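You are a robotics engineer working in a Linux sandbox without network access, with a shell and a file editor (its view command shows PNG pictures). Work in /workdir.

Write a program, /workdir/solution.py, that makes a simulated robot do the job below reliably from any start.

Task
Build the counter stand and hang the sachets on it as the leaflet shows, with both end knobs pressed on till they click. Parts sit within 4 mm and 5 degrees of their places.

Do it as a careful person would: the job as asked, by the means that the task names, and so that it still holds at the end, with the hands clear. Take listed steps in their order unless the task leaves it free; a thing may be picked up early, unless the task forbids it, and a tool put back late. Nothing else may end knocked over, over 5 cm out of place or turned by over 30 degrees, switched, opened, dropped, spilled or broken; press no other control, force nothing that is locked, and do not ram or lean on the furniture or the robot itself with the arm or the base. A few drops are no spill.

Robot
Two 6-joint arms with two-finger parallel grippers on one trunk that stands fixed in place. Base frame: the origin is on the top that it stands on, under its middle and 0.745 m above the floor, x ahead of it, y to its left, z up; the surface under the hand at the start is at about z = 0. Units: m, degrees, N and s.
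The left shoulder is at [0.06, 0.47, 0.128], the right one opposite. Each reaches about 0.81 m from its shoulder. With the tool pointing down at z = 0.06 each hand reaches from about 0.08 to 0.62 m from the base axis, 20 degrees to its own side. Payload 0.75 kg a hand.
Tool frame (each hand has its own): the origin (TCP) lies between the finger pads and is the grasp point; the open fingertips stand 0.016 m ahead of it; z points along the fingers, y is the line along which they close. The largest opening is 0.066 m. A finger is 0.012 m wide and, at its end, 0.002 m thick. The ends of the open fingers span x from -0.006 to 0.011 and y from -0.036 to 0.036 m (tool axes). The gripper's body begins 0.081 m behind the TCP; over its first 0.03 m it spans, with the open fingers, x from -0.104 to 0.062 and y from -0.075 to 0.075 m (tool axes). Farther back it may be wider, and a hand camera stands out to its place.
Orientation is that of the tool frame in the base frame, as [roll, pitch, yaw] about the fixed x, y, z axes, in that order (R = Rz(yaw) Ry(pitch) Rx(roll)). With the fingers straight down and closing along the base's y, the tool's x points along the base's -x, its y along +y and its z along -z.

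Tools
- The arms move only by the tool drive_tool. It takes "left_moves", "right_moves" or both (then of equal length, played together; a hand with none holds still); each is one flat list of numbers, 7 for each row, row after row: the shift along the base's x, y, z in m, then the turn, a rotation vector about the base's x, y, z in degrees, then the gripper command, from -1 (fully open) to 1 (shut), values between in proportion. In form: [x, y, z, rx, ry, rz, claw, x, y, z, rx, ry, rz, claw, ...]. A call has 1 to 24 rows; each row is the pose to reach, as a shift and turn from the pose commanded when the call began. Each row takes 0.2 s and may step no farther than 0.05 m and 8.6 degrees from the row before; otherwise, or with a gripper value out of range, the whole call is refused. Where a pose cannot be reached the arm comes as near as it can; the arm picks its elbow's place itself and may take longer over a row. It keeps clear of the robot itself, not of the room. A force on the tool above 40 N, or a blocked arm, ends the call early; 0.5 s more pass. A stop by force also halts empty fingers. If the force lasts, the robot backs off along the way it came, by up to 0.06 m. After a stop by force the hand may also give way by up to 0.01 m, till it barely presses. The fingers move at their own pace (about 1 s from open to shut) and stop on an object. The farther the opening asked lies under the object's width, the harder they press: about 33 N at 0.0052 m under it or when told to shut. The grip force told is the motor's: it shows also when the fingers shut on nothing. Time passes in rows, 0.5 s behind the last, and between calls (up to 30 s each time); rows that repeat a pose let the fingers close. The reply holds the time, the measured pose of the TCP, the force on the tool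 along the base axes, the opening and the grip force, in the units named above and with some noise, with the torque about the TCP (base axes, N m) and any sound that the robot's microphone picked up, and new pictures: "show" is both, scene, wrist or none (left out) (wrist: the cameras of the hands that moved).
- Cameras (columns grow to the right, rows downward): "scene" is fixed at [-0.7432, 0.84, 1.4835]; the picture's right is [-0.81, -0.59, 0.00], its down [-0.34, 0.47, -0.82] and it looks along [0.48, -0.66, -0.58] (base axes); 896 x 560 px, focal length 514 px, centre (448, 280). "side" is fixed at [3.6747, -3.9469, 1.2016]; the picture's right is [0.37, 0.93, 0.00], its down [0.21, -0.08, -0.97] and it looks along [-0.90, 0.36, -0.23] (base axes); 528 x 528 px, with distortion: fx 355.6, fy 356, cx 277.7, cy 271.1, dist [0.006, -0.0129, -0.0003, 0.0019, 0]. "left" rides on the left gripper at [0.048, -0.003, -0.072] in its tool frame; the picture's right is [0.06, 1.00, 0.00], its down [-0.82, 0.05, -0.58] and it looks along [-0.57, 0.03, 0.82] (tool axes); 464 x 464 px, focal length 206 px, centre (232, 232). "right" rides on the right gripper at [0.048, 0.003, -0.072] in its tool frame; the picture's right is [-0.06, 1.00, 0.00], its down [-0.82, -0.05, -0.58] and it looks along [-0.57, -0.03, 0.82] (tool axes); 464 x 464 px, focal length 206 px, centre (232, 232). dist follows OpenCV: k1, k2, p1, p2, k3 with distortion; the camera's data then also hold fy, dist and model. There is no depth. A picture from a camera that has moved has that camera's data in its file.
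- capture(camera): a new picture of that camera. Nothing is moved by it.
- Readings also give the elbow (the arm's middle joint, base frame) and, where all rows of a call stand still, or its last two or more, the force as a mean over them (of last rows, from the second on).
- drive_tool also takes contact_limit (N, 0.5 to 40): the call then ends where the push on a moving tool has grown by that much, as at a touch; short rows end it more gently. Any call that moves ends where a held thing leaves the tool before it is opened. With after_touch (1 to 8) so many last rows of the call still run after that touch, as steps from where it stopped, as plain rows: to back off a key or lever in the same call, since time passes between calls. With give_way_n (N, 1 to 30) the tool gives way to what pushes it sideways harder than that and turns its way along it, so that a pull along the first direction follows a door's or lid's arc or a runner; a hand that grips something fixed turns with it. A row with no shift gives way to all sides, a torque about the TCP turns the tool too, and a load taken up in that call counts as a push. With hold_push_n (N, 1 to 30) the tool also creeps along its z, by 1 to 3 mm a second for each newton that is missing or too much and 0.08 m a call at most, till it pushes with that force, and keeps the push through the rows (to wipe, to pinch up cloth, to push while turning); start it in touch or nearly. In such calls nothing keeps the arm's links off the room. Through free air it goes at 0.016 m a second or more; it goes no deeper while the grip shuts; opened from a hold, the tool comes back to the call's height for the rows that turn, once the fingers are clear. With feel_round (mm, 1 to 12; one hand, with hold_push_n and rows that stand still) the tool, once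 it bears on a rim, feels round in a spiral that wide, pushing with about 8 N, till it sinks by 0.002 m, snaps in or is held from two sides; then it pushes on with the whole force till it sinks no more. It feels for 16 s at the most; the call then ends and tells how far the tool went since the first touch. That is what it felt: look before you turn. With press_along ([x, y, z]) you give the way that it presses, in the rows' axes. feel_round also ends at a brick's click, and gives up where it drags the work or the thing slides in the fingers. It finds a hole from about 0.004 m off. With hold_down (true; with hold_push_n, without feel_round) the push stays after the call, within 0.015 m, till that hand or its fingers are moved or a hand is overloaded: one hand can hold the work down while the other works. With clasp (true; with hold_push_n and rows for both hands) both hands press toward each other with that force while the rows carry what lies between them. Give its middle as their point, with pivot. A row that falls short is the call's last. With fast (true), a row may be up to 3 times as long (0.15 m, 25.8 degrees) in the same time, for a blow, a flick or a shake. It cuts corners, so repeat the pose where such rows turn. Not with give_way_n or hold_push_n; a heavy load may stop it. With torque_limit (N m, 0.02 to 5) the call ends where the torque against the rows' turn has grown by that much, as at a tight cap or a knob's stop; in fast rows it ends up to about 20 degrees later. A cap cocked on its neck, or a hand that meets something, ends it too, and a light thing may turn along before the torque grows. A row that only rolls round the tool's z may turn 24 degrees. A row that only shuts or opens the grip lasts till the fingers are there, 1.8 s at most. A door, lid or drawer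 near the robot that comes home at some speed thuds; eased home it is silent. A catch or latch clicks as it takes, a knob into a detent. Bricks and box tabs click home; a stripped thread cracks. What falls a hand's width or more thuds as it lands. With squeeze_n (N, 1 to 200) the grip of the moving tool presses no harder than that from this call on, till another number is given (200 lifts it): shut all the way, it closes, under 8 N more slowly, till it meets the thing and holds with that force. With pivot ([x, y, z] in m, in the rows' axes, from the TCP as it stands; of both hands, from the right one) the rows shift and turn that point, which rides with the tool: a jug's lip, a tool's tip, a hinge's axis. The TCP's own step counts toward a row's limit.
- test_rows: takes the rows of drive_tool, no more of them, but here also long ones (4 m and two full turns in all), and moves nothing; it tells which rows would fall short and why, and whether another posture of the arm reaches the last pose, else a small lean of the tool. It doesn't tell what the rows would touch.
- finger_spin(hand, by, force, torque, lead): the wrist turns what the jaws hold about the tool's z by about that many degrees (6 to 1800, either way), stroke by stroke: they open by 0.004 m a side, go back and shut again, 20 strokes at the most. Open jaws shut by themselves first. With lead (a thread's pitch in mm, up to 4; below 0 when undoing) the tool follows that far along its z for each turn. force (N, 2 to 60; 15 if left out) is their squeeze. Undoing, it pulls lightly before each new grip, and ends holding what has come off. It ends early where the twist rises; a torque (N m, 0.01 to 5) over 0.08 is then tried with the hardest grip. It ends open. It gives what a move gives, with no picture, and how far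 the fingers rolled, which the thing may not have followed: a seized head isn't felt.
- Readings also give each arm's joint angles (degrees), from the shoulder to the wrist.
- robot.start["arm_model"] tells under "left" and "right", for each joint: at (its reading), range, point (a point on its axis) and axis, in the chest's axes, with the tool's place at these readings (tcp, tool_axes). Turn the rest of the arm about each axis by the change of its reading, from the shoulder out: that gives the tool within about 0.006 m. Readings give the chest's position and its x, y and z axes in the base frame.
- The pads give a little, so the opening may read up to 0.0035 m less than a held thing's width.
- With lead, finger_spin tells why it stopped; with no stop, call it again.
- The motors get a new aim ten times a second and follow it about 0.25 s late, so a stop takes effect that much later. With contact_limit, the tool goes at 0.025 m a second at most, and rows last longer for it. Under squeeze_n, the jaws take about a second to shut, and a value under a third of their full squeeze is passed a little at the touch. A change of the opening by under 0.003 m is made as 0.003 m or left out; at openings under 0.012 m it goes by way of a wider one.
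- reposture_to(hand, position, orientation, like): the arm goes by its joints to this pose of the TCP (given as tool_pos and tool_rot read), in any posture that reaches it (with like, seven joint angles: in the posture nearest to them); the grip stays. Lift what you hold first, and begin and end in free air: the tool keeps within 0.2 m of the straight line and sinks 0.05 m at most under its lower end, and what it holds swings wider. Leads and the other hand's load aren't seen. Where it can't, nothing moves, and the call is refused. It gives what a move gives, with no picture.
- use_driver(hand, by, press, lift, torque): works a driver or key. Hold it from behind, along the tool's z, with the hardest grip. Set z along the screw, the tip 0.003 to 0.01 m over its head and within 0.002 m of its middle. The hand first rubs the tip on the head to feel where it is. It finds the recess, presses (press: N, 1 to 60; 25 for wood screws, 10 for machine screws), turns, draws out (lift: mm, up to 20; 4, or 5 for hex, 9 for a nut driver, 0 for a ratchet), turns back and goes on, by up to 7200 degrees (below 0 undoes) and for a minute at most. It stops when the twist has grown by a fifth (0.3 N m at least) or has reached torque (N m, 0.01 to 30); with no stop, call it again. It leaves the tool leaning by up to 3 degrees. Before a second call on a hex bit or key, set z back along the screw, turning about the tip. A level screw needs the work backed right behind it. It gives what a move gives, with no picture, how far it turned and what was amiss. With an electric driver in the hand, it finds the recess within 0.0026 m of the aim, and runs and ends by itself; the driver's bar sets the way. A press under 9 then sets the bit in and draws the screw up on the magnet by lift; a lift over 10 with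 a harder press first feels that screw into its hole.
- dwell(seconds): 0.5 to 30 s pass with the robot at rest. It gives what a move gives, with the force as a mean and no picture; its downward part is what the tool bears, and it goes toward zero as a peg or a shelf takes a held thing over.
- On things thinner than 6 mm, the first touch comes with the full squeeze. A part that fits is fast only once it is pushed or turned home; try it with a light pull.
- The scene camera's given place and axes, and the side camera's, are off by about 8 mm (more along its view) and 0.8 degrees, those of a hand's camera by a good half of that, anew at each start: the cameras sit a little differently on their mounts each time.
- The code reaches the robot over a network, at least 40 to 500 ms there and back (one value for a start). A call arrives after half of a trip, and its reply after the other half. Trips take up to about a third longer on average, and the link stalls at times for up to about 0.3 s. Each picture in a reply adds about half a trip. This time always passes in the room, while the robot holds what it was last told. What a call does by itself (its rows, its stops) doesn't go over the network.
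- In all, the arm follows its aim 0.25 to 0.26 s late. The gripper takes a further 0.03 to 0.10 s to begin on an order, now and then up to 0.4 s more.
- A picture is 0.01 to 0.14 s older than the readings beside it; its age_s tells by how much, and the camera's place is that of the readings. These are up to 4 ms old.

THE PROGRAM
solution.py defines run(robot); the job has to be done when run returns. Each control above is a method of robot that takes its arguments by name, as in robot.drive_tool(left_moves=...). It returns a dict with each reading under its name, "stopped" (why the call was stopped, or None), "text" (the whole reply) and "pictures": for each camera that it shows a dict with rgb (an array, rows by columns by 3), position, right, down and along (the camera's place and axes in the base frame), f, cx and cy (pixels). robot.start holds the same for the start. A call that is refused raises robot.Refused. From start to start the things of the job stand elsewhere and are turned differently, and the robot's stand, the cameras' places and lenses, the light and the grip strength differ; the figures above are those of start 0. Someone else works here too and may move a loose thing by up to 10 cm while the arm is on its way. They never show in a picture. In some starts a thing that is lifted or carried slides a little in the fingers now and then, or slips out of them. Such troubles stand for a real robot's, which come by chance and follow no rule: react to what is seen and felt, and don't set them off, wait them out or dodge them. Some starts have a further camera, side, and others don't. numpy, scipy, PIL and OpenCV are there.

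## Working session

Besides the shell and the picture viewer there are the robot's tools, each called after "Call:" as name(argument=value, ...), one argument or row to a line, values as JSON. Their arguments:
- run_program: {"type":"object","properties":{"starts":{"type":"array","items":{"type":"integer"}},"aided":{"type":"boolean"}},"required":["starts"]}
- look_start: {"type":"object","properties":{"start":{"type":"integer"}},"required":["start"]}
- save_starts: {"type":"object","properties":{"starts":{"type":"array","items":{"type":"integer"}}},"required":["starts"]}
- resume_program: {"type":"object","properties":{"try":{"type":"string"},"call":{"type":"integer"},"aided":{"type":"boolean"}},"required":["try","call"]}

Start 0 reads:
time: 0.0
left_tool_pos: [0.3656, 0.2751, 0.2148]
left_tool_rot: [179.5, -0.7, 179.8]
left_contact_force: [-0.5, -0.8, -0.3]
left_moment: [0.01, 0.01, 0.01]
left_width: 0.066
left_grasp_force: 0.0
left_joint angles: [32.6, 1.1, 0.0, 91.2, 0.0, 88.5, 32.4]
left_elbow: [0.115, 0.435, 0.4271]
right_tool_pos: [0.3457, -0.0689, 0.2125]
right_tool_rot: [-179.2, -0.6, -179.8]
right_contact_force: [-0.9, 0.2, -0.4]
right_moment: [0.02, -0.01, 0.04]
right_width: 0.066
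right_grasp_force: 0.1
right_joint angles: [54.5, 29.8, 0.0, 49.8, 0.1, 101.3, 54.3]
right_elbow: [0.1771, -0.3061, 0.359]
chest position: [0.0001, -0.0002, 0.1282]
chest axes: [[1.0, -0.0002, 0.0], [0.0002, 1.0, 0.0], [0.0, 0.0, 1.0]]
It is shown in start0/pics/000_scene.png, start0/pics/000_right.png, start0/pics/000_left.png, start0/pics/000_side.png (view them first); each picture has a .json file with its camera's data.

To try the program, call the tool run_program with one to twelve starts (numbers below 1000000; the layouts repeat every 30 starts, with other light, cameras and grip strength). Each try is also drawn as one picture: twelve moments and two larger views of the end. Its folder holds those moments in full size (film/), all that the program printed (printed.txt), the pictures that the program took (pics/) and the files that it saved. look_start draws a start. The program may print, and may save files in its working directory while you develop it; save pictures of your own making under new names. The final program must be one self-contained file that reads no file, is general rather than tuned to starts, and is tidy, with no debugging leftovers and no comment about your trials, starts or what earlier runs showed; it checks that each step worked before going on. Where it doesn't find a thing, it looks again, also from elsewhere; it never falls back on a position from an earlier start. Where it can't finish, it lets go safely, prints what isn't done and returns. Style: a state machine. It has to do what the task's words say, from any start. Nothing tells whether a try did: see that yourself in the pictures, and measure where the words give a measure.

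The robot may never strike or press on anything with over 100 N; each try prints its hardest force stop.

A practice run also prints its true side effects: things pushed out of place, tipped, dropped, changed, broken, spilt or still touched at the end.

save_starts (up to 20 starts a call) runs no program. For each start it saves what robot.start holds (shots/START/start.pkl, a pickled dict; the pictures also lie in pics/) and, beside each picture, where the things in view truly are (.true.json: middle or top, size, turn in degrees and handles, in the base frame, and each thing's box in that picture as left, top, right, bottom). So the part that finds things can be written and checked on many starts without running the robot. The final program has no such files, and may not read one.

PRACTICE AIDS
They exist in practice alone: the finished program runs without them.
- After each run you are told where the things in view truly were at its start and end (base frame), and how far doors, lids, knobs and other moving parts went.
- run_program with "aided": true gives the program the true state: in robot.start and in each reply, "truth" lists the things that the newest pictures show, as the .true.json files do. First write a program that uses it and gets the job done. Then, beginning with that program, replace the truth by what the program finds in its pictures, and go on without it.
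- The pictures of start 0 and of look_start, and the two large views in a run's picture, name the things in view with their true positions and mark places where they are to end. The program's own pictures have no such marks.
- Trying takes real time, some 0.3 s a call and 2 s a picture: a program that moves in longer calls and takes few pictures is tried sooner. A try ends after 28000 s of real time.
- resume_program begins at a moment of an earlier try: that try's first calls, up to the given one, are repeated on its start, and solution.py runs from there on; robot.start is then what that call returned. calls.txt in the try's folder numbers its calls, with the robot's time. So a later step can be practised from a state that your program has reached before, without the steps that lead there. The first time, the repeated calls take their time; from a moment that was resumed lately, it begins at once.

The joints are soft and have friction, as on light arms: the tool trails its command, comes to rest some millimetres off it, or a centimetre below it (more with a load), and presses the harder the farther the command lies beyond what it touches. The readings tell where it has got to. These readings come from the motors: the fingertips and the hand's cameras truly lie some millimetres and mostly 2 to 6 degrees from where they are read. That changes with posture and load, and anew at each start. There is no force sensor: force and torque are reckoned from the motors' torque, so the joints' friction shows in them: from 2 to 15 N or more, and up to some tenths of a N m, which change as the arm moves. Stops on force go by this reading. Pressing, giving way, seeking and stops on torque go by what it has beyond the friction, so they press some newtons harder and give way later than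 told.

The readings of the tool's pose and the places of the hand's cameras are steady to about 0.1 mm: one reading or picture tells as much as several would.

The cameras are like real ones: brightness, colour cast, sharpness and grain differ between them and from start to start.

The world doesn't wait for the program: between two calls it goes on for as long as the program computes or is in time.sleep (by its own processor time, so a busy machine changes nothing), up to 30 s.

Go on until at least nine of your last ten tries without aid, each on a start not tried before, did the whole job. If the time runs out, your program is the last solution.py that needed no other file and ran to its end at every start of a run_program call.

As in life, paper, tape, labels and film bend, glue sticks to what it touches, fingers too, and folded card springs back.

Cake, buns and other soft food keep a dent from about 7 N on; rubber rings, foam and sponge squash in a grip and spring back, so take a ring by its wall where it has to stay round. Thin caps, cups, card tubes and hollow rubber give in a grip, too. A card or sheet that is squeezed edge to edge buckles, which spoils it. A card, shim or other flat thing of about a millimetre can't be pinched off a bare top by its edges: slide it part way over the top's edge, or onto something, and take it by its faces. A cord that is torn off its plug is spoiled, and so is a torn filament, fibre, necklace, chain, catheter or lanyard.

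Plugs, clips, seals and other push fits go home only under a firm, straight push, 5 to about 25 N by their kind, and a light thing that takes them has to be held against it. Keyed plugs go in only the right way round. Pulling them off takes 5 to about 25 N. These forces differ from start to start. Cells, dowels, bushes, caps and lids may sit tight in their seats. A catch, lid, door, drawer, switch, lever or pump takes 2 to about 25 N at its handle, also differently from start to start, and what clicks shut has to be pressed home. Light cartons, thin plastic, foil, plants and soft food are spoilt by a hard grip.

```bash
cd /workdir; ls -laR . | head -50; for f in start0/pics/*.json; do echo $f; cat $f; echo; done; nproc; free -g; python3 -V
```

```text
.:
total 16
drwxr-xr-x  4 agent agent 4096 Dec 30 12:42 .
drwxr-xr-x 22 root  root  4096 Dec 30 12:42 ..
drwxr-xr-x  2 agent agent 4096 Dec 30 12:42 pics
drwxr-xr-x  3 agent agent 4096 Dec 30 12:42 start0

./pics:
total 8
drwxr-xr-x 2 agent agent 4096 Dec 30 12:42 .
drwxr-xr-x 4 agent agent 4096 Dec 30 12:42 ..

./start0:
total 12
drwxr-xr-x 3 agent agent 4096 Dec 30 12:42 .
drwxr-xr-x 4 agent agent 4096 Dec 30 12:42 ..
drwxr-xr-x 2 agent agent 4096 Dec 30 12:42 pics

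./start0/pics:
total 1944
drwxr-xr-x 2 agent agent   4096 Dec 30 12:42 .
drwxr-xr-x 3 agent agent   4096 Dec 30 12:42 ..
-rw-r--r-- 1 agent agent    196 Jan  1  1970 000_left.json
-rw-r--r-- 1 agent agent 315329 Jan  1  1970 000_left.png
-rw-r--r-- 1 agent agent    199 Jan  1  1970 000_right.json
-rw-r--r-- 1 agent agent 317062 Jan  1  1970 000_right.png
-rw-r--r-- 1 agent agent    196 Jan  1  1970 000_scene.json
-rw-r--r-- 1 agent agent 967816 Jan  1  1970 000_scene.png
-rw-r--r-- 1 agent agent    276 Jan  1  1970 000_side.json
-rw-r--r-- 1 agent agent 358291 Jan  1  1970 000_side.png
start0/pics/000_left.json
{"position": [0.3182, 0.271, 0.2875], "right": [-0.0576, 0.9984, 0.0076], "down": [0.8234, 0.0432, 0.5659], "along": [0.5646, 0.0389, -0.8244], "f": 205.6, "cx": 232.0, "cy": 232.0, "age_s": 0.04}
start0/pics/000_right.json
{"position": [0.2987, -0.0646, 0.2843], "right": [0.055, 0.9983, -0.0154], "down": [0.8226, -0.0366, 0.5675], "along": [0.566, -0.0439, -0.8232], "f": 205.6, "cx": 232.0, "cy": 232.0, "age_s": 0.019}
start0/pics/000_scene.json
{"position": [-0.7432, 0.84, 1.4835], "right": [-0.8106, -0.5856, 0.0], "down": [-0.339, 0.4693, -0.8154], "along": [0.4775, -0.661, -0.5789], "f": 514.1, "cx": 448.0, "cy": 280.0, "age_s": 0.032}
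start0/pics/000_side.json
{"position": [3.6747, -3.9469, 1.2016], "right": [0.3729, 0.9279, 0.0], "down": [0.2099, -0.0844, -0.9741], "along": [-0.9038, 0.3632, -0.2262], "f": 355.6, "cx": 277.7, "cy": 271.1, "fy": 356.0, "dist": [0.006, -0.0129, -0.0003, 0.0019, 0], "model": "radial", "age_s": 0.022}
2
               total        used        free      shared  buff/cache   available
Mem:               3           0           3           0           0           3
Swap:              0           0           0
Python 3.13.15
```

View /workdir/start0/pics/000_scene.png

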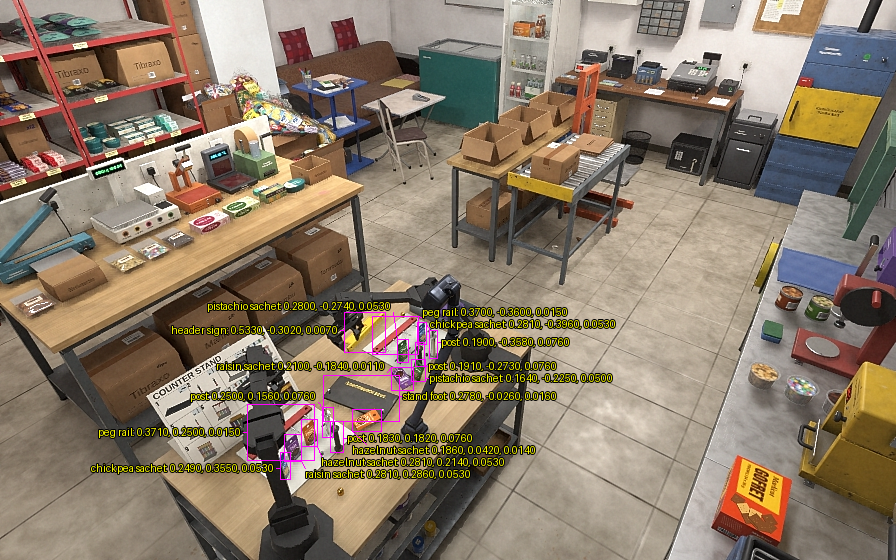

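View /workdir/start0/pics/000_right.png

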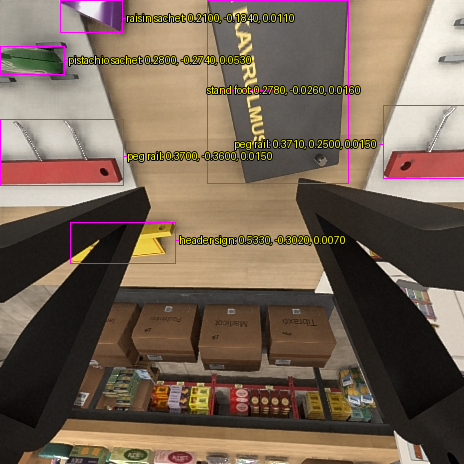

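View /workdir/start0/pics/000_left.png

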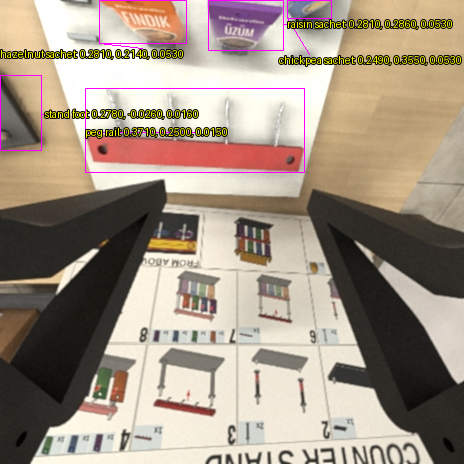

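View /workdir/start0/pics/000_side.png

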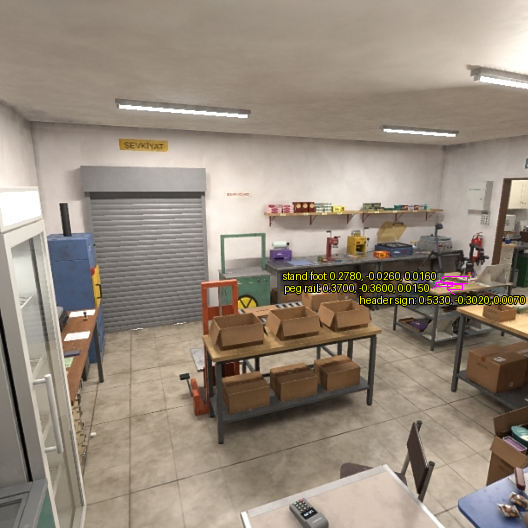

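Call:
save_starts(
  starts=[0,1,2,3,4,5,6,7,8,9,10,11,12,13,14,15,16,17,18,19],
)

```text
shots/0: start.pkl, pics/000_scene.true.json, pics/000_right.true.json, pics/000_left.true.json, pics/000_side.true.json
shots/1: start.pkl, pics/000_scene.true.json, pics/000_right.true.json, pics/000_left.true.json, pics/000_side.true.json
shots/2: start.pkl, pics/000_scene.true.json, pics/000_right.true.json, pics/000_left.true.json, pics/000_side.true.json
shots/3: start.pkl, pics/000_scene.true.json, pics/000_right.true.json, pics/000_left.true.json, pics/000_side.true.json
shots/4: start.pkl, pics/000_scene.true.json, pics/000_right.true.json, pics/000_left.true.json, pics/000_side.true.json
shots/5: start.pkl, pics/000_scene.true.json, pics/000_right.true.json, pics/000_left.true.json, pics/000_side.true.json
shots/6: start.pkl, pics/000_scene.true.json, pics/000_right.true.json, pics/000_left.true.json, pics/000_side.true.json
shots/7: start.pkl, pics/000_scene.true.json, pics/000_right.true.json, pics/000_left.true.json, pics/000_side.true.json
shots/8: start.pkl, pics/000_scene.true.json, pics/000_right.true.json, pics/000_left.true.json, pics/000_side.true.json
shots/9: start.pkl, pics/000_scene.true.json, pics/000_right.true.json, pics/000_left.true.json, pics/000_side.true.json
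shots/10: start.pkl, pics/000_scene.true.json, pics/000_right.true.json, pics/000_left.true.json, pics/000_side.true.json
shots/11: start.pkl, pics/000_scene.true.json, pics/000_right.true.json, pics/000_left.true.json, pics/000_side.true.json
shots/12: start.pkl, pics/000_scene.true.json, pics/000_right.true.json, pics/000_left.true.json, pics/000_side.true.json
shots/13: start.pkl, pics/000_scene.true.json, pics/000_right.true.json, pics/000_left.true.json, pics/000_side.true.json
shots/14: start.pkl, pics/000_scene.true.json, pics/000_right.true.json, pics/000_left.true.json, pics/000_side.true.json
shots/15: start.pkl, pics/000_scene.true.json, pics/000_right.true.json, pics/000_left.true.json, pics/000_side.true.json
shots/16: start.pkl, pics/000_scene.true.json, pics/000_right.true.json, pics/000_left.true.json, pics/000_side.true.json
shots/17: start.pkl, pics/000_scene.true.json, pics/000_right.true.json, pics/000_left.true.json, pics/000_side.true.json
shots/18: start.pkl, pics/000_scene.true.json, pics/000_right.true.json, pics/000_left.true.json, pics/000_side.true.json
shots/19: start.pkl, pics/000_scene.true.json, pics/000_right.true.json, pics/000_left.true.json, pics/000_side.true.json
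```

```bash
cd /workdir; ls -R shots | head -40; cat shots/0/pics/*scene.true.json 2>/dev/null | head -150
```

```text
shots:
0
1
10
11
12
13
14
15
16
17
18
19
2
3
4
5
6
7
8
9

shots/0:
pics
start.pkl

shots/0/pics:
000_left.json
000_left.png
000_left.true.json
000_right.json
000_right.png
000_right.true.json
000_scene.json
000_scene.png
000_scene.true.json
000_side.json
000_side.png
000_side.true.json

{"time_s": 0.0, "things": [{"name": "stand foot", "centre": [0.278, -0.026, 0.016], "size": [0.26, 0.12, 0.032], "yaw": 11.0, "tilt": 0, "foot_top_z": [0.0, 0.032], "box": [323, 375, 399, 421]}, {"name": "post", "centre": [0.183, 0.182, 0.076], "size": [0.03, 0.03, 0.136], "yaw": 104.0, "tilt": 0, "foot_top_z": [0.008, 0.144], "box": [330, 421, 343, 452]}, {"name": "post", "centre": [0.191, -0.273, 0.076], "size": [0.03, 0.03, 0.136], "yaw": -69.0, "tilt": 0, "foot_top_z": [0.008, 0.144], "box": [415, 342, 424, 366]}, {"name": "peg rail", "centre": [0.371, 0.25, 0.015], "size": [0.26, 0.077, 0.013], "yaw": -90.0, "tilt": 0, "foot_top_z": [0.008, 0.021], "box": [247, 404, 314, 460]}, {"name": "hazelnut sachet", "centre": [0.281, 0.214, 0.053], "size": [0.048, 0.02, 0.09], "yaw": -90.0, "tilt": 0, "foot_top_z": [0.008, 0.098], "box": [301, 419, 317, 446]}, {"name": "pistachio sachet", "centre": [0.164, -0.225, 0.05], "size": [0.048, 0.02, 0.09], "yaw": -8.0, "tilt": 16, "foot_top_z": [0.0, 0.1], "box": [411, 359, 425, 381]}, {"name": "chickpea sachet", "centre": [0.249, 0.355, 0.053], "size": [0.048, 0.02, 0.09], "yaw": 115.0, "tilt": 0, "foot_top_z": [0.008, 0.098], "box": [280, 452, 290, 479]}, {"name": "raisin sachet", "centre": [0.21, -0.184, 0.011], "size": [0.048, 0.02, 0.09], "yaw": -113.0, "tilt": 96, "foot_top_z": [-0.008, 0.029], "box": [391, 367, 413, 390]}, {"name":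 "post", "centre": [0.25, 0.156, 0.076], "size": [0.03, 0.03, 0.136], "yaw": 87.0, "tilt": 0, "foot_top_z": [0.008, 0.144], "box": [322, 407, 333, 437]}, {"name": "post", "centre": [0.19, -0.358, 0.076], "size": [0.03, 0.03, 0.136], "yaw": 8.0, "tilt": 0, "foot_top_z": [0.008, 0.144], "box": [429, 330, 437, 358]}, {"name": "peg rail", "centre": [0.37, -0.36, 0.015], "size": [0.26, 0.077, 0.013], "yaw": -90.0, "tilt": 0, "foot_top_z": [0.008, 0.021], "box": [372, 316, 418, 354]}, {"name": "raisin sachet", "centre": [0.281, 0.286, 0.053], "size": [0.048, 0.02, 0.09], "yaw": -90.0, "tilt": 0, "foot_top_z": [0.008, 0.098], "box": [284, 434, 301, 461]}, {"name": "chickpea sachet", "centre": [0.281, -0.396, 0.053], "size": [0.048, 0.02, 0.09], "yaw": -90.0, "tilt": 0, "foot_top_z": [0.008, 0.098], "box": [417, 322, 426, 344]}, {"name": "pistachio sachet", "centre": [0.28, -0.274, 0.053], "size": [0.048, 0.02, 0.09], "yaw": 86.0, "tilt": 0, "foot_top_z": [0.008, 0.098], "box": [397, 339, 408, 362]}, {"name": "hazelnut sachet", "centre": [0.186, 0.042, 0.014], "size": [0.048, 0.02, 0.09], "yaw": -21.0, "tilt": 86, "foot_top_z": [0.0, 0.027], "box": [352, 409, 381, 431]}, {"name": "header sign", "centre": [0.533, -0.302, 0.007], "size": [0.26, 0.022, 0.062], "yaw": -82.0, "tilt": 100, "foot_top_z": [-0.009, 0.023], "box": [344, 312, 385, 352]}]}
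```

```bash
cd /workdir; cat > /tmp/a.py <<'E'
import json,pickle,glob
s=pickle.load(open('shots/0/start.pkl','rb'))
for k,v in s.items():
    if k=='pictures':
        for c,p in v.items(): print(c,{a:(b.shape if a=='rgb' else b) for a,b in p.items()})
    else: print(k,v)
for i in range(20):
    print('---',i, sorted(x.split('/')[-1] for x in glob.glob(f'shots/{i}/pics/*.png')))
    t=json.load(open(f'shots/{i}/pics/000_scene.true.json'))
    if i<6:
      for th in sorted(t['things'],key=lambda t:t['name']): print('  ',th['name'],th['centre'],th['size'],th['yaw'],th['tilt'],th['foot_top_z'], {k:v for k,v in th.items() if k not in('name','centre','size','yaw','tilt','foot_top_z','box')})
E
python3 /tmp/a.py; pip list 2>/dev/null; which gcc g++ cc clang
```

```text
stopped None
text time: 0.0
left_tool_pos: [0.3656, 0.2751, 0.2148]
left_tool_rot: [179.5, -0.7, 179.8]
left_contact_force: [-0.5, -0.8, -0.3]
left_moment: [0.01, 0.01, 0.01]
left_width: 0.066
left_grasp_force: 0.0
left_joint angles: [32.6, 1.1, 0.0, 91.2, 0.0, 88.5, 32.4]
left_elbow: [0.115, 0.435, 0.4271]
right_tool_pos: [0.3457, -0.0689, 0.2125]
right_tool_rot: [-179.2, -0.6, -179.8]
right_contact_force: [-0.9, 0.2, -0.4]
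right_moment: [0.02, -0.01, 0.04]
right_width: 0.066
right_grasp_force: 0.1
right_joint angles: [54.5, 29.8, 0.0, 49.8, 0.1, 101.3, 54.3]
right_elbow: [0.1771, -0.3061, 0.359]
chest position: [0.0001, -0.0002, 0.1282]
chest axes: [[1.0, -0.0002, 0.0], [0.0002, 1.0, 0.0], [0.0, 0.0, 1.0]]
time 0.0
left_tool_pos [0.3656, 0.2751, 0.2148]
left_tool_rot [179.5, -0.7, 179.8]
left_contact_force [-0.5, -0.8, -0.3]
left_moment [0.01, 0.01, 0.01]
left_width 0.066
left_grasp_force 0.0
left_joint angles [32.6, 1.1, 0.0, 91.2, 0.0, 88.5, 32.4]
left_elbow [0.115, 0.435, 0.4271]
right_tool_pos [0.3457, -0.0689, 0.2125]
right_tool_rot [-179.2, -0.6, -179.8]
right_contact_force [-0.9, 0.2, -0.4]
right_moment [0.02, -0.01, 0.04]
right_width 0.066
right_grasp_force 0.1
right_joint angles [54.5, 29.8, 0.0, 49.8, 0.1, 101.3, 54.3]
right_elbow [0.1771, -0.3061, 0.359]
chest position [0.0001, -0.0002, 0.1282]
chest axes [[1.0, -0.0002, 0.0], [0.0002, 1.0, 0.0], [0.0, 0.0, 1.0]]
scene {'position': array([-0.7432,  0.84  ,  1.4835]), 'right': array([-0.8106, -0.5856,  0.    ]), 'down': array([-0.339 ,  0.4693, -0.8154]), 'along': array([ 0.4775, -0.661 , -0.5789]), 'f': 514.1, 'cx': 448.0, 'cy': 280.0, 'age_s': 0.032, 'rgb': (560, 896, 3)}
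right {'position': array([ 0.2987, -0.0646,  0.2843]), 'right': array([ 0.055 ,  0.9983, -0.0154]), 'down': array([ 0.8226, -0.0366,  0.5675]), 'along': array([ 0.566 , -0.0439, -0.8232]), 'f': 205.6, 'cx': 232.0, 'cy': 232.0, 'age_s': 0.019, 'rgb': (464, 464, 3)}
left {'position': array([0.3182, 0.271 , 0.2875]), 'right': array([-0.0576,  0.9984,  0.0076]), 'down': array([0.8234, 0.0432, 0.5659]), 'along': array([ 0.5646,  0.0389, -0.8244]), 'f': 205.6, 'cx': 232.0, 'cy': 232.0, 'age_s': 0.04, 'rgb': (464, 464, 3)}
side {'position': array([ 3.6747, -3.9469,  1.2016]), 'right': array([0.3729, 0.9279, 0.    ]), 'down': array([ 0.2099, -0.0844, -0.9741]), 'along': array([-0.9038,  0.3632, -0.2262]), 'f': 355.6, 'cx': 277.7, 'cy': 271.1, 'fy': 356.0, 'dist': array([ 0.006 , -0.0129, -0.0003,  0.0019,  0.    ]), 'model': 'radial', 'age_s': 0.022, 'rgb': (528, 528, 3)}
arm_model {'left': {'at': [32.57, 1.13, 0.0, 91.24, 0.0, 88.49, 32.37], 'range': [[-175.0, 175.0], [-104.0, 70.0], [0.0, 0.0], [2.0, 178.0], [-175.0, 175.0], [-105.0, 126.0], [-175.0, 175.0]], 'point': [[0.06, 0.47, -0.048], [0.06, 0.47, 0.0], [0.06, 0.47, 0.0], [0.1151, 0.4348, 0.2988], [0.2835, 0.3272, 0.2905], [0.3677, 0.2734, 0.2864], [0.3664, 0.2742, 0.1817]], 'axis': [[0.0, 0.0, -1.0], [0.5384, 0.8427, 0.0], [0.0, 0.0, 0.0], [0.5384, 0.8427, 0.0], [-0.842, 0.5379, 0.0413], [0.5384, 0.8427, -0.0001], [0.0126, -0.008, 0.9999]], 'slides': [False, False, False, False, False, False, False], 'tcp': [0.3653, 0.275, 0.0867], 'tool_axes': [[-0.9999, 0.0028, 0.0118], [0.0029, 1.0, 0.0079], [-0.0118, 0.008, -0.9999]]}, 'right': {'at': [54.54, 29.85, 0.0, 49.83, 0.05, 101.35, 54.27], 'range': [[-175.0, 175.0], [-104.0, 70.0], [0.0, 0.0], [2.0, 178.0], [-175.0, 175.0], [-105.0, 126.0], [-175.0, 175.0]], 'point': [[0.06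, -0.47, -0.048], [0.06, -0.47, 0.0], [0.06, -0.47, 0.0], [0.1766, -0.3063, 0.2306], [0.2907, -0.1461, 0.2664], [0.3478, -0.0659, 0.2844], [0.3466, -0.0674, 0.1796]], 'axis': [[0.0, 0.0, 1.0], [-0.8145, 0.5801, 0.0], [0.0, 0.0, 0.0], [-0.8145, 0.5801, 0.0], [0.5708, 0.8013, 0.1792], [-0.8146, 0.58, 0.0009], [-0.0111, -0.0141, -0.9998]], 'slides': [False, False, False, False, False, False, False], 'tcp': [0.3457, -0.0687, 0.0846], 'tool_axes': [[-0.9999, -0.0041, 0.0104], [-0.0042, 0.9999, -0.0141], [-0.0103, -0.0141, -0.9998]]}}
--- 0 ['000_left.png', '000_right.png', '000_scene.png', '000_side.png']
   chickpea sachet [0.249, 0.355, 0.053] [0.048, 0.02, 0.09] 115.0 0 [0.008, 0.098] {}
   chickpea sachet [0.281, -0.396, 0.053] [0.048, 0.02, 0.09] -90.0 0 [0.008, 0.098] {}
   hazelnut sachet [0.281, 0.214, 0.053] [0.048, 0.02, 0.09] -90.0 0 [0.008, 0.098] {}
   hazelnut sachet [0.186, 0.042, 0.014] [0.048, 0.02, 0.09] -21.0 86 [0.0, 0.027] {}
   header sign [0.533, -0.302, 0.007] [0.26, 0.022, 0.062] -82.0 100 [-0.009, 0.023] {}
   peg rail [0.371, 0.25, 0.015] [0.26, 0.077, 0.013] -90.0 0 [0.008, 0.021] {}
   peg rail [0.37, -0.36, 0.015] [0.26, 0.077, 0.013] -90.0 0 [0.008, 0.021] {}
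   pistachio sachet [0.164, -0.225, 0.05] [0.048, 0.02, 0.09] -8.0 16 [0.0, 0.1] {}
   pistachio sachet [0.28, -0.274, 0.053] [0.048, 0.02, 0.09] 86.0 0 [0.008, 0.098] {}
   post [0.183, 0.182, 0.076] [0.03, 0.03, 0.136] 104.0 0 [0.008, 0.144] {}
   post [0.191, -0.273, 0.076] [0.03, 0.03, 0.136] -69.0 0 [0.008, 0.144] {}
   post [0.25, 0.156, 0.076] [0.03, 0.03, 0.136] 87.0 0 [0.008, 0.144] {}
   post [0.19, -0.358, 0.076] [0.03, 0.03, 0.136] 8.0 0 [0.008, 0.144] {}
   raisin sachet [0.21, -0.184, 0.011] [0.048, 0.02, 0.09] -113.0 96 [-0.008, 0.029] {}
   raisin sachet [0.281, 0.286, 0.053] [0.048, 0.02, 0.09] -90.0 0 [0.008, 0.098] {}
   stand foot [0.278, -0.026, 0.016] [0.26, 0.12, 0.032] 11.0 0 [0.0, 0.032] {}
--- 1 ['000_left.png', '000_right.png', '000_scene.png', '000_side.png']
   chickpea sachet [0.299, 0.429, 0.053] [0.048, 0.02, 0.09] 81.0 0 [0.008, 0.098] {}
   chickpea sachet [0.331, -0.346, 0.053] [0.048, 0.02, 0.09] -90.0 0 [0.008, 0.098] {}
   hazelnut sachet [0.331, 0.264, 0.053] [0.048, 0.02, 0.09] -90.0 0 [0.008, 0.098] {}
   hazelnut sachet [0.299, 0.199, 0.053] [0.048, 0.02, 0.09] -98.0 0 [0.008, 0.098] {}
   header sign [0.488, -0.31, 0.039] [0.26, 0.022, 0.062] -90.0 0 [0.008, 0.07] {}
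   peg rail [0.421, 0.3, 0.015] [0.26, 0.077, 0.013] -90.0 0 [0.008, 0.021] {}
   peg rail [0.405, -0.282, 0.015] [0.26, 0.077, 0.013] -92.0 0 [0.008, 0.021] {}
   pistachio sachet [0.166, -0.205, 0.009] [0.048, 0.02, 0.09] -31.0 91 [-0.002, 0.02] {}
   pistachio sachet [0.235, -0.388, 0.053] [0.048, 0.02, 0.09] -121.0 0 [0.008, 0.098] {}
   post [0.251, 0.177, 0.076] [0.03, 0.03, 0.136] 127.0 0 [0.008, 0.144] {}
   post [0.287, -0.179, 0.076] [0.03, 0.03, 0.136] 162.0 0 [0.008, 0.144] {}
   post [0.243, 0.241, 0.076] [0.03, 0.03, 0.136] 175.0 0 [0.008, 0.144] {}
   post [0.285, -0.385, 0.076] [0.03, 0.03, 0.136] 98.0 0 [0.008, 0.144] {}
   raisin sachet [0.331, -0.418, 0.053] [0.048, 0.02, 0.09] -90.0 0 [0.008, 0.098] {}
   raisin sachet [0.331, 0.336, 0.053] [0.048, 0.02, 0.09] -90.0 0 [0.008, 0.098] {}
   stand foot [0.32, -0.019, 0.016] [0.26, 0.12, 0.032] 23.0 0 [0.0, 0.032] {}
--- 2 ['000_left.png', '000_right.png', '000_scene.png', '000_side.png']
   chickpea sachet [0.335, 0.409, 0.009] [0.048, 0.02, 0.09] -180.0 91 [-0.002, 0.02] {}
   chickpea sachet [0.328, -0.421, 0.053] [0.048, 0.02, 0.09] -89.0 0 [0.008, 0.098] {}
   hazelnut sachet [0.331, 0.164, 0.053] [0.048, 0.02, 0.09] -90.0 0 [0.008, 0.098] {}
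   hazelnut sachet [0.316, 0.063, 0.053] [0.048, 0.02, 0.09] 130.0 0 [0.008, 0.098] {}
   header sign [0.549, -0.287, 0.031] [0.26, 0.022, 0.062] -70.0 0 [0.0, 0.062] {}
   peg rail [0.42, 0.2, 0.015] [0.26, 0.077, 0.013] -90.0 0 [0.008, 0.021] {}
   peg rail [0.417, -0.384, 0.015] [0.26, 0.077, 0.013] -89.0 0 [0.008, 0.021] {}
   pistachio sachet [0.328, -0.349, 0.053] [0.048, 0.02, 0.09] -89.0 0 [0.008, 0.098] {}
   pistachio sachet [0.327, -0.277, 0.053] [0.048, 0.02, 0.09] -89.0 0 [0.008, 0.098] {}
   post [0.233, 0.074, 0.076] [0.03, 0.03, 0.136] -33.0 0 [0.008, 0.144] {}
   post [0.259, -0.264, 0.076] [0.03, 0.03, 0.136] -115.0 0 [0.008, 0.144] {}
   post [0.261, 0.18, 0.076] [0.03, 0.03, 0.136] -90.0 0 [0.008, 0.144] {}
   post [0.279, -0.332, 0.076] [0.03, 0.03, 0.136] 0.0 0 [0.008, 0.144] {}
   raisin sachet [0.271, -0.404, 0.053] [0.048, 0.02, 0.09] -20.0 0 [0.008, 0.098] {}
   raisin sachet [0.331, 0.236, 0.053] [0.048, 0.02, 0.09] -90.0 0 [0.008, 0.098] {}
   stand foot [0.314, -0.135, 0.016] [0.26, 0.12, 0.032] -12.0 0 [0.0, 0.032] {}
--- 3 ['000_left.png', '000_right.png', '000_scene.png', '000_side.png']
   chickpea sachet [0.253, 0.178, 0.053] [0.048, 0.02, 0.09] -133.0 0 [0.008, 0.098] {}
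   chickpea sachet [0.322, -0.317, 0.053] [0.048, 0.02, 0.09] -90.0 0 [0.008, 0.098] {}
   hazelnut sachet [0.331, 0.264, 0.053] [0.048, 0.02, 0.09] -90.0 0 [0.008, 0.098] {}
   hazelnut sachet [0.329, 0.1, 0.009] [0.048, 0.02, 0.09] 4.0 91 [-0.002, 0.02] {}
   header sign [0.479, -0.279, 0.039] [0.26, 0.022, 0.062] -90.0 0 [0.008, 0.07] {}
   peg rail [0.421, 0.3, 0.015] [0.26, 0.077, 0.013] -90.0 0 [0.008, 0.021] {}
   peg rail [0.412, -0.28, 0.015] [0.26, 0.077, 0.013] -90.0 0 [0.008, 0.021] {}
   pistachio sachet [0.268, -0.346, 0.053] [0.048, 0.02, 0.09] -6.0 0 [0.008, 0.098] {}
   pistachio sachet [0.321, -0.173, 0.053] [0.048, 0.02, 0.09] -90.0 0 [0.008, 0.098] {}
   post [0.264, 0.441, 0.076] [0.03, 0.03, 0.136] 170.0 0 [0.008, 0.144] {}
   post [0.23, -0.177, 0.076] [0.03, 0.03, 0.136] -50.0 0 [0.008, 0.144] {}
   post [0.282, 0.252, 0.076] [0.03, 0.03, 0.136] 69.0 0 [0.008, 0.144] {}
   post [0.229, -0.281, 0.076] [0.03, 0.03, 0.136] 73.0 0 [0.008, 0.144] {}
   raisin sachet [0.323, -0.389, 0.053] [0.048, 0.02, 0.09] -90.0 0 [0.008, 0.098] {}
   raisin sachet [0.331, 0.336, 0.053] [0.048, 0.02, 0.09] -90.0 0 [0.008, 0.098] {}
   stand foot [0.382, -0.004, 0.016] [0.26, 0.12, 0.032] 18.0 0 [0.0, 0.032] {}
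--- 4 ['000_left.png', '000_right.png', '000_scene.png', '000_side.png']
   chickpea sachet [0.281, 0.408, 0.053] [0.048, 0.02, 0.09] -90.0 0 [0.008, 0.098] {}
   chickpea sachet [0.217, -0.42, 0.053] [0.048, 0.02, 0.09] 174.0 0 [0.008, 0.098] {}
   hazelnut sachet [0.281, 0.264, 0.053] [0.048, 0.02, 0.09] -90.0 0 [0.008, 0.098] {}
   hazelnut sachet [0.281, 0.192, 0.053] [0.048, 0.02, 0.09] -90.0 0 [0.008, 0.098] {}
   header sign [0.443, -0.297, 0.039] [0.26, 0.022, 0.062] -91.0 0 [0.008, 0.07] {}
   peg rail [0.371, 0.3, 0.015] [0.26, 0.077, 0.013] -90.0 0 [0.008, 0.021] {}
   peg rail [0.375, -0.296, 0.015] [0.26, 0.077, 0.013] -91.0 0 [0.008, 0.021] {}
   pistachio sachet [0.265, -0.283, 0.053] [0.048, 0.02, 0.09] -70.0 0 [0.008, 0.098] {}
   pistachio sachet [0.132, -0.173, 0.009] [0.048, 0.02, 0.09] -119.0 91 [-0.002, 0.02] {}
   post [0.184, 0.211, 0.076] [0.03, 0.03, 0.136] 94.0 0 [0.008, 0.144] {}
   post [0.231, -0.165, 0.076] [0.03, 0.03, 0.136] 151.0 0 [0.008, 0.144] {}
   post [0.211, 0.28, 0.076] [0.03, 0.03, 0.136] -90.0 0 [0.008, 0.144] {}
   post [0.216, -0.302, 0.076] [0.03, 0.03, 0.136] -119.0 0 [0.008, 0.144] {}
   raisin sachet [0.15, -0.304, 0.011] [0.048, 0.02, 0.09] -148.0 96 [-0.008, 0.03] {}
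   raisin sachet [0.139, 0.09, 0.009] [0.048, 0.02, 0.09] 163.0 91 [-0.002, 0.02] {}
   stand foot [0.275, -0.034, 0.016] [0.26, 0.12, 0.032] -166.0 0 [0.0, 0.032] {}
--- 5 ['000_left.png', '000_right.png', '000_scene.png', '000_side.png']
   chickpea sachet [0.244, 0.389, 0.053] [0.048, 0.02, 0.09] 28.0 0 [0.008, 0.098] {}
   chickpea sachet [0.212, -0.394, 0.05] [0.048, 0.02, 0.09] 176.0 14 [0.0, 0.099] {}
   hazelnut sachet [0.484, 0.324, 0.053] [0.048, 0.02, 0.09] 90.0 0 [0.008, 0.098] {}
   hazelnut sachet [0.331, 0.142, 0.053] [0.048, 0.02, 0.09] -90.0 0 [0.008, 0.098] {}
   header sign [0.488, -0.36, 0.039] [0.26, 0.022, 0.062] -90.0 0 [0.008, 0.07] {}
   peg rail [0.421, 0.25, 0.015] [0.26, 0.077, 0.013] -90.0 0 [0.008, 0.021] {}
   peg rail [0.42, -0.36, 0.015] [0.26, 0.077, 0.013] -90.0 0 [0.008, 0.021] {}
   pistachio sachet [0.273, -0.235, 0.053] [0.048, 0.02, 0.09] 94.0 0 [0.008, 0.098] {}
   pistachio sachet [0.283, -0.389, 0.053] [0.048, 0.02, 0.09] -130.0 0 [0.008, 0.098] {}
   post [0.251, 0.134, 0.076] [0.03, 0.03, 0.136] 139.0 0 [0.008, 0.144] {}
   post [0.264, -0.307, 0.076] [0.03, 0.03, 0.136] 72.0 0 [0.008, 0.144] {}
   post [0.285, 0.191, 0.076] [0.03, 0.03, 0.136] -49.0 0 [0.008, 0.144] {}
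   post [0.326, -0.44, 0.023] [0.03, 0.03, 0.136] -83.0 90 [0.002, 0.044] {}
   raisin sachet [0.378, -0.48, 0.02] [0.048, 0.02, 0.09] -69.0 95 [0.0, 0.04] {}
   raisin sachet [0.331, 0.286, 0.053] [0.048, 0.02, 0.09] -90.0 0 [0.008, 0.098] {}
   stand foot [0.373, -0.052, 0.016] [0.26, 0.12, 0.032] 81.0 0 [0.0, 0.032] {}
--- 6 ['000_left.png', '000_right.png', '000_scene.png', '000_side.png']
--- 7 ['000_left.png', '000_right.png', '000_scene.png', '000_side.png']
--- 8 ['000_left.png', '000_right.png', '000_scene.png', '000_side.png']
--- 9 ['000_left.png', '000_right.png', '000_scene.png', '000_side.png']
--- 10 ['000_left.png', '000_right.png', '000_scene.png', '000_side.png']
--- 11 ['000_left.png', '000_right.png', '000_scene.png', '000_side.png']
--- 12 ['000_left.png', '000_right.png', '000_scene.png', '000_side.png']
--- 13 ['000_left.png', '000_right.png', '000_scene.png', '000_side.png']
--- 14 ['000_left.png', '000_right.png', '000_scene.png', '000_side.png']
--- 15 ['000_left.png', '000_right.png', '000_scene.png', '000_side.png']
--- 16 ['000_left.png', '000_right.png', '000_scene.png', '000_side.png']
--- 17 ['000_left.png', '000_right.png', '000_scene.png', '000_side.png']
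--- 18 ['000_left.png', '000_right.png', '000_scene.png', '000_side.png']
--- 19 ['000_left.png', '000_right.png', '000_scene.png', '000_side.png']which: no gcc in (/usr/local/sbin:/usr/local/bin:/usr/sbin:/usr/bin:/sbin:/bin)
which: no g++ in (/usr/local/sbin:/usr/local/bin:/usr/sbin:/usr/bin:/sbin:/bin)
which: no cc in (/usr/local/sbin:/usr/local/bin:/usr/sbin:/usr/bin:/sbin:/bin)
which: no clang in (/usr/local/sbin:/usr/local/bin:/usr/sbin:/usr/bin:/sbin:/bin)
```

Call:
look_start(
  start=1,
)

```text
time: 0.0
left_tool_pos: [0.3572, 0.3273, 0.2867]
left_tool_rot: [179.5, -0.7, 179.9]
left_contact_force: [0.7, -0.1, 0.1]
left_moment: [0.01, -0.01, 0.0]
left_width: 0.0661
left_grasp_force: 0.0
left_joint angles: [25.7, -4.2, 0.0, 83.6, -0.1, 101.5, 25.6]
left_elbow: [0.0939, 0.4538, 0.4321]
right_tool_pos: [0.3465, -0.0647, 0.2131]
right_tool_rot: [-179.2, -0.5, -179.8]
right_contact_force: [0.1, -0.6, 0.5]
right_moment: [0.0, 0.01, 0.01]
right_width: 0.0661
right_grasp_force: 0.2
right_joint angles: [54.7, 30.9, 0.0, 48.0, 0.0, 102.1, 54.5]
right_elbow: [0.178, -0.3019, 0.3551]
chest position: [-0.0001, -0.0001, 0.1277]
chest axes: [[1.0, -0.0002, 0.0], [0.0002, 1.0, 0.0], [0.0, 0.0, 1.0]]
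pictures: runs/002_start1/pics/000_scene.png, runs/002_start1/pics/000_right.png, runs/002_start1/pics/000_left.png, runs/002_start1/pics/000_side.png
```

View /workdir/runs/002_start1/pics/000_scene.png

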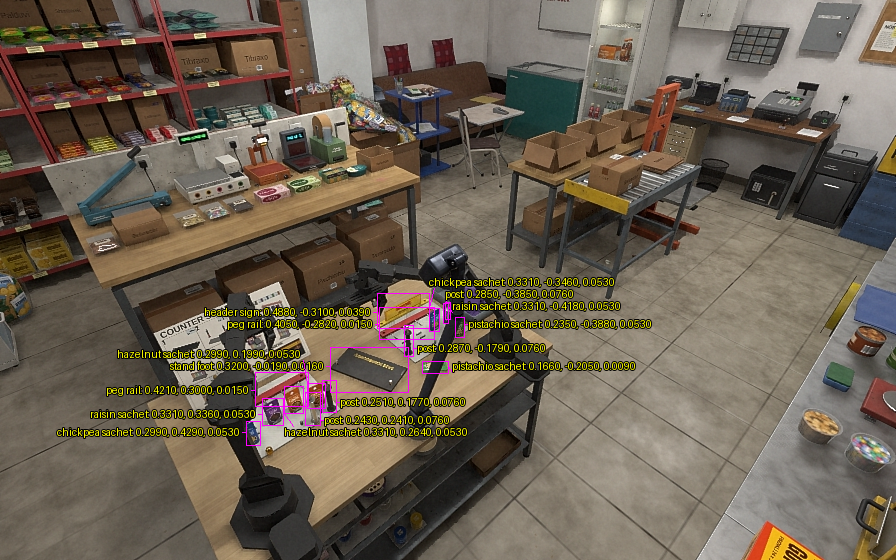

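```bash
cd /workdir; python3 -c "
import numpy, scipy, cv2, PIL
print(numpy.__version__, scipy.__version__, cv2.__version__, PIL.__version__)
import pkgutil
print([m.name for m in pkgutil.iter_modules() if not m.name.startswith('_')][-400:])
print([x for x in dir(cv2) if x.lower().startswith(('dnn','ml','aruco','ximg','sift','orb'))])
"; mkdir -p v; python3 - <<'E'
import cv2, numpy as np, json
tiles=[]
for i in range(6):
    im=cv2.imread(f'/workdir/shots/{i}/pics/000_scene.png')
    t=json.load(open(f'/workdir/shots/{i}/pics/000_scene.true.json'))
    b=np.array([x['box'] for x in t['things']])
    print(i,b[:,0].min(),b[:,1].min(),b[:,2].max(),b[:,3].max(), open(f'/workdir/shots/{i}/pics/000_scene.json').read())
im=cv2.imread('/workdir/shots/0/pics/000_scene.png')
cv2.imwrite('/workdir/v/a.png',cv2.resize(im[270:530,130:500],None,fx=4,fy=4,interpolation=cv2.INTER_CUBIC))
E
```

```text
2.3.5 1.16.1 4.12.0 12.3.0
['cv2', 'robot_link', 'abc', 'antigravity', 'argparse', 'ast', 'asyncio', 'base64', 'bdb', 'bisect', 'bz2', 'cProfile', 'calendar', 'cmd', 'code', 'codecs', 'codeop', 'collections', 'colorsys', 'compileall', 'concurrent', 'configparser', 'contextlib', 'contextvars', 'copy', 'copyreg', 'csv', 'ctypes', 'curses', 'dataclasses', 'datetime', 'dbm', 'decimal', 'difflib', 'dis', 'doctest', 'email', 'encodings', 'ensurepip', 'enum', 'filecmp', 'fileinput', 'fnmatch', 'fractions', 'ftplib', 'functools', 'genericpath', 'getopt', 'getpass', 'gettext', 'glob', 'graphlib', 'gzip', 'hashlib', 'heapq', 'hmac', 'html', 'http', 'idlelib', 'imaplib', 'importlib', 'inspect', 'io', 'ipaddress', 'json', 'keyword', 'linecache', 'locale', 'logging', 'lzma', 'mailbox', 'mimetypes', 'modulefinder', 'multiprocessing', 'netrc', 'ntpath', 'nturl2path', 'numbers', 'opcode', 'operator', 'optparse',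 'os', 'pathlib', 'pdb', 'pickle', 'pickletools', 'pkgutil', 'platform', 'plistlib', 'poplib', 'posixpath', 'pprint', 'profile', 'pstats', 'pty', 'py_compile', 'pyclbr', 'pydoc', 'pydoc_data', 'queue', 'quopri', 'random', 're', 'reprlib', 'rlcompleter', 'runpy', 'sched', 'secrets', 'selectors', 'shelve', 'shlex', 'shutil', 'signal', 'site', 'smtplib', 'socket', 'socketserver', 'sqlite3', 'sre_compile', 'sre_constants', 'sre_parse', 'ssl', 'stat', 'statistics', 'string', 'stringprep', 'struct', 'subprocess', 'symtable', 'sysconfig', 'tabnanny', 'tarfile', 'tempfile', 'test', 'textwrap', 'this', 'threading', 'timeit', 'tkinter', 'token', 'tokenize', 'tomllib', 'trace', 'traceback', 'tracemalloc', 'tty', 'turtle', 'turtledemo', 'types', 'typing', 'unittest', 'urllib', 'uuid', 'venv', 'warnings', 'wave', 'weakref', 'webbrowser', 'wsgiref', 'xml', 'xmlrpc', 'zipapp', 'zipfile', 'zipimport', 'zoneinfo', 'array', 'binascii', 'cmath', 'fcntl', 'grp', 'math', 'mmap', 'pyexpat', 'readline', 'resource', 'select', 'syslog', 'termios', 'unicodedata', 'xxlimited', 'xxlimited_35', 'xxsubtype', 'zlib', 'OpenGL', 'PIL', 'absl', 'etils', 'fsspec', 'glfw', 'importlib_resources', 'mujoco', 'numpy', 'scipy', 'typing_extensions', 'zipp']
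['ORB', 'ORB_FAST_SCORE', 'ORB_HARRIS_SCORE', 'ORB_create', 'SIFT', 'SIFT_create', 'aruco', 'aruco_ArucoDetector', 'aruco_Board', 'aruco_CharucoBoard', 'aruco_CharucoDetector', 'aruco_CharucoParameters', 'aruco_DetectorParameters', 'aruco_Dictionary', 'aruco_GridBoard', 'aruco_RefineParameters', 'dnn', 'dnn_ClassificationModel', 'dnn_DetectionModel', 'dnn_DictValue', 'dnn_Image2BlobParams', 'dnn_KeypointsModel', 'dnn_Layer', 'dnn_Model', 'dnn_Net', 'dnn_SegmentationModel', 'dnn_TextDetectionModel', 'dnn_TextDetectionModel_DB', 'dnn_TextDetectionModel_EAST', 'dnn_TextRecognitionModel', 'dnn_registerLayer', 'dnn_unregisterLayer', 'ml', 'ml_ANN_MLP', 'ml_Boost', 'ml_DTrees', 'ml_EM', 'ml_KNearest', 'ml_LogisticRegression', 'ml_NormalBayesClassifier', 'ml_ParamGrid', 'ml_RTrees', 'ml_SVM', 'ml_SVMSGD', 'ml_StatModel', 'ml_TrainData']
0 247 312 437 479 {"position": [-0.7432, 0.84, 1.4835], "right": [-0.8106, -0.5856, 0.0], "down": [-0.339, 0.4693, -0.8154], "along": [0.4775, -0.661, -0.5789], "f": 514.1, "cx": 448.0, "cy": 280.0, "age_s": 0.032}
1 246 293 464 445 {"position": [-0.7431, 0.5551, 1.2366], "right": [-0.6775, -0.7355, 0.0], "down": [-0.432, 0.3979, -0.8094], "along": [0.5953, -0.5483, -0.5873], "f": 451.9, "cx": 448.0, "cy": 280.0, "age_s": 0.111}
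2 129 284 477 499 {"position": [-0.5909, 0.7384, 0.7154], "right": [-0.779, -0.6271, 0.0], "down": [-0.2359, 0.2931, -0.9265], "along": [0.581, -0.7217, -0.3762], "f": 585.5, "cx": 448.0, "cy": 280.0, "age_s": 0.085}Traceback (most recent call last):
  File "<stdin>", line 6, in <module>
KeyError: 'box'
```

View /workdir/v/a.png

```text
The path /workdir/v/a.png does not exist. Please provide a valid path.
```

```bash
cd /workdir; python3 - <<'E'
import cv2, numpy as np, json
for i in range(20):
    im=cv2.imread(f'/workdir/shots/{i}/pics/000_scene.png')
    t=json.load(open(f'/workdir/shots/{i}/pics/000_scene.true.json'))
    b=np.array([x['box'] for x in t['things'] if 'box' in x])
    c=json.load(open(f'/workdir/shots/{i}/pics/000_scene.json'))
    s=json.load(open(f'/workdir/shots/{i}/pics/000_side.json'))
    print(i,len(t['things']),len(b),b[:,0].min(),b[:,1].min(),b[:,2].max(),b[:,3].max(), c['position'],c['f'],s['position'],s['f'], [x['name'] for x in t['things'] if 'box' not in x])
im=cv2.imread('/workdir/shots/0/pics/000_scene.png')
cv2.imwrite('/workdir/v/a.png',cv2.resize(im[270:530,130:500],None,fx=4,fy=4,interpolation=cv2.INTER_CUBIC))
im=cv2.imread('/workdir/shots/2/pics/000_scene.png')
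cv2.imwrite('/workdir/v/b.png',cv2.resize(im[200:540,0:540],None,fx=3,fy=3,interpolation=cv2.INTER_CUBIC))
E
```

```text
0 16 16 247 312 437 479 [-0.7432, 0.84, 1.4835] 514.1 [3.6747, -3.9469, 1.2016] 355.6 []
1 16 16 246 293 464 445 [-0.7431, 0.5551, 1.2366] 451.9 [1.6598, 0.7683, 1.3544] 374.5 []
2 16 16 129 284 477 499 [-0.5909, 0.7384, 0.7154] 585.5 [1.9265, 0.7208, 1.1481] 345.4 []
3 16 14 309 289 512 509 [-0.2102, 0.7994, 1.0422] 428.5 [-1.3213, 0.3727, 1.0437] 282.5 ['chickpea sachet', 'post']
4 16 15 539 316 787 440 [2.2266, 0.8683, 1.4032] 655.7 [-0.4684, 0.9888, 1.2764] 495.1 ['peg rail']
5 16 16 241 291 438 422 [-0.9556, 0.3844, 1.3425] 422.2 [1.282, 0.4781, 1.3415] 281.2 []
6 16 15 229 300 425 482 [-0.8074, 0.8244, 1.2665] 577.5 [1.8904, 1.01, 1.4684] 414.5 ['raisin sachet']
7 16 16 167 248 697 414 [-0.0778, 0.0012, 0.6541] 357.0 [1.7166, 0.8172, 1.5433] 358.5 []
8 16 16 419 271 648 458 [1.2151, 0.6971, 1.244] 400.9 [0.0418, 0.9171, 0.9413] 364.0 []
9 16 16 148 282 416 473 [-0.8696, 0.5574, 1.0407] 524.6 [-1.1377, 1.2266, 1.2454] 478.3 []
10 16 16 428 262 610 454 [1.1836, 0.7843, 1.3855] 373.5 [0.0151, 1.0661, 0.8094] 417.6 []
11 16 16 175 207 636 386 [-0.0816, -0.0202, 0.6525] 356.0 [-0.8878, 0.5623, 0.7679] 320.6 []
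12 16 16 175 231 744 452 [-0.0785, -0.0064, 0.6457] 411.6 [-1.1229, 0.646, 1.5738] 360.1 []
13 16 15 225 252 548 460 [-0.2419, 0.8446, 0.683] 556.0 [1.0428, 1.1525, 0.7393] 517.6 ['post']
14 16 16 153 160 669 436 [-0.0866, -0.0236, 0.6479] 387.8 [1.7316, 0.7334, 1.0093] 373.7 []
15 16 16 165 302 460 469 [-0.9794, 0.9467, 0.9072] 658.7 [1.6499, 0.8492, 1.1315] 370.3 []
16 16 16 313 240 653 479 [0.8657, 0.7689, 0.7326] 492.3 [-0.342, 0.7299, 0.895] 382.0 []
17 16 16 191 205 736 421 [-0.0818, -0.0, 0.6492] 453.1 [3.0025, -3.7234, 0.8474] 255.2 []
18 16 16 206 278 536 461 [-0.4801, 0.7718, 0.7099] 563.2 [0.7308, 0.8192, 0.7087] 438.0 []
19 16 16 219 145 652 352 [-0.0939, -0.0037, 0.6374] 342.6 [1.4408, 0.9139, 1.2629] 425.6 []
```

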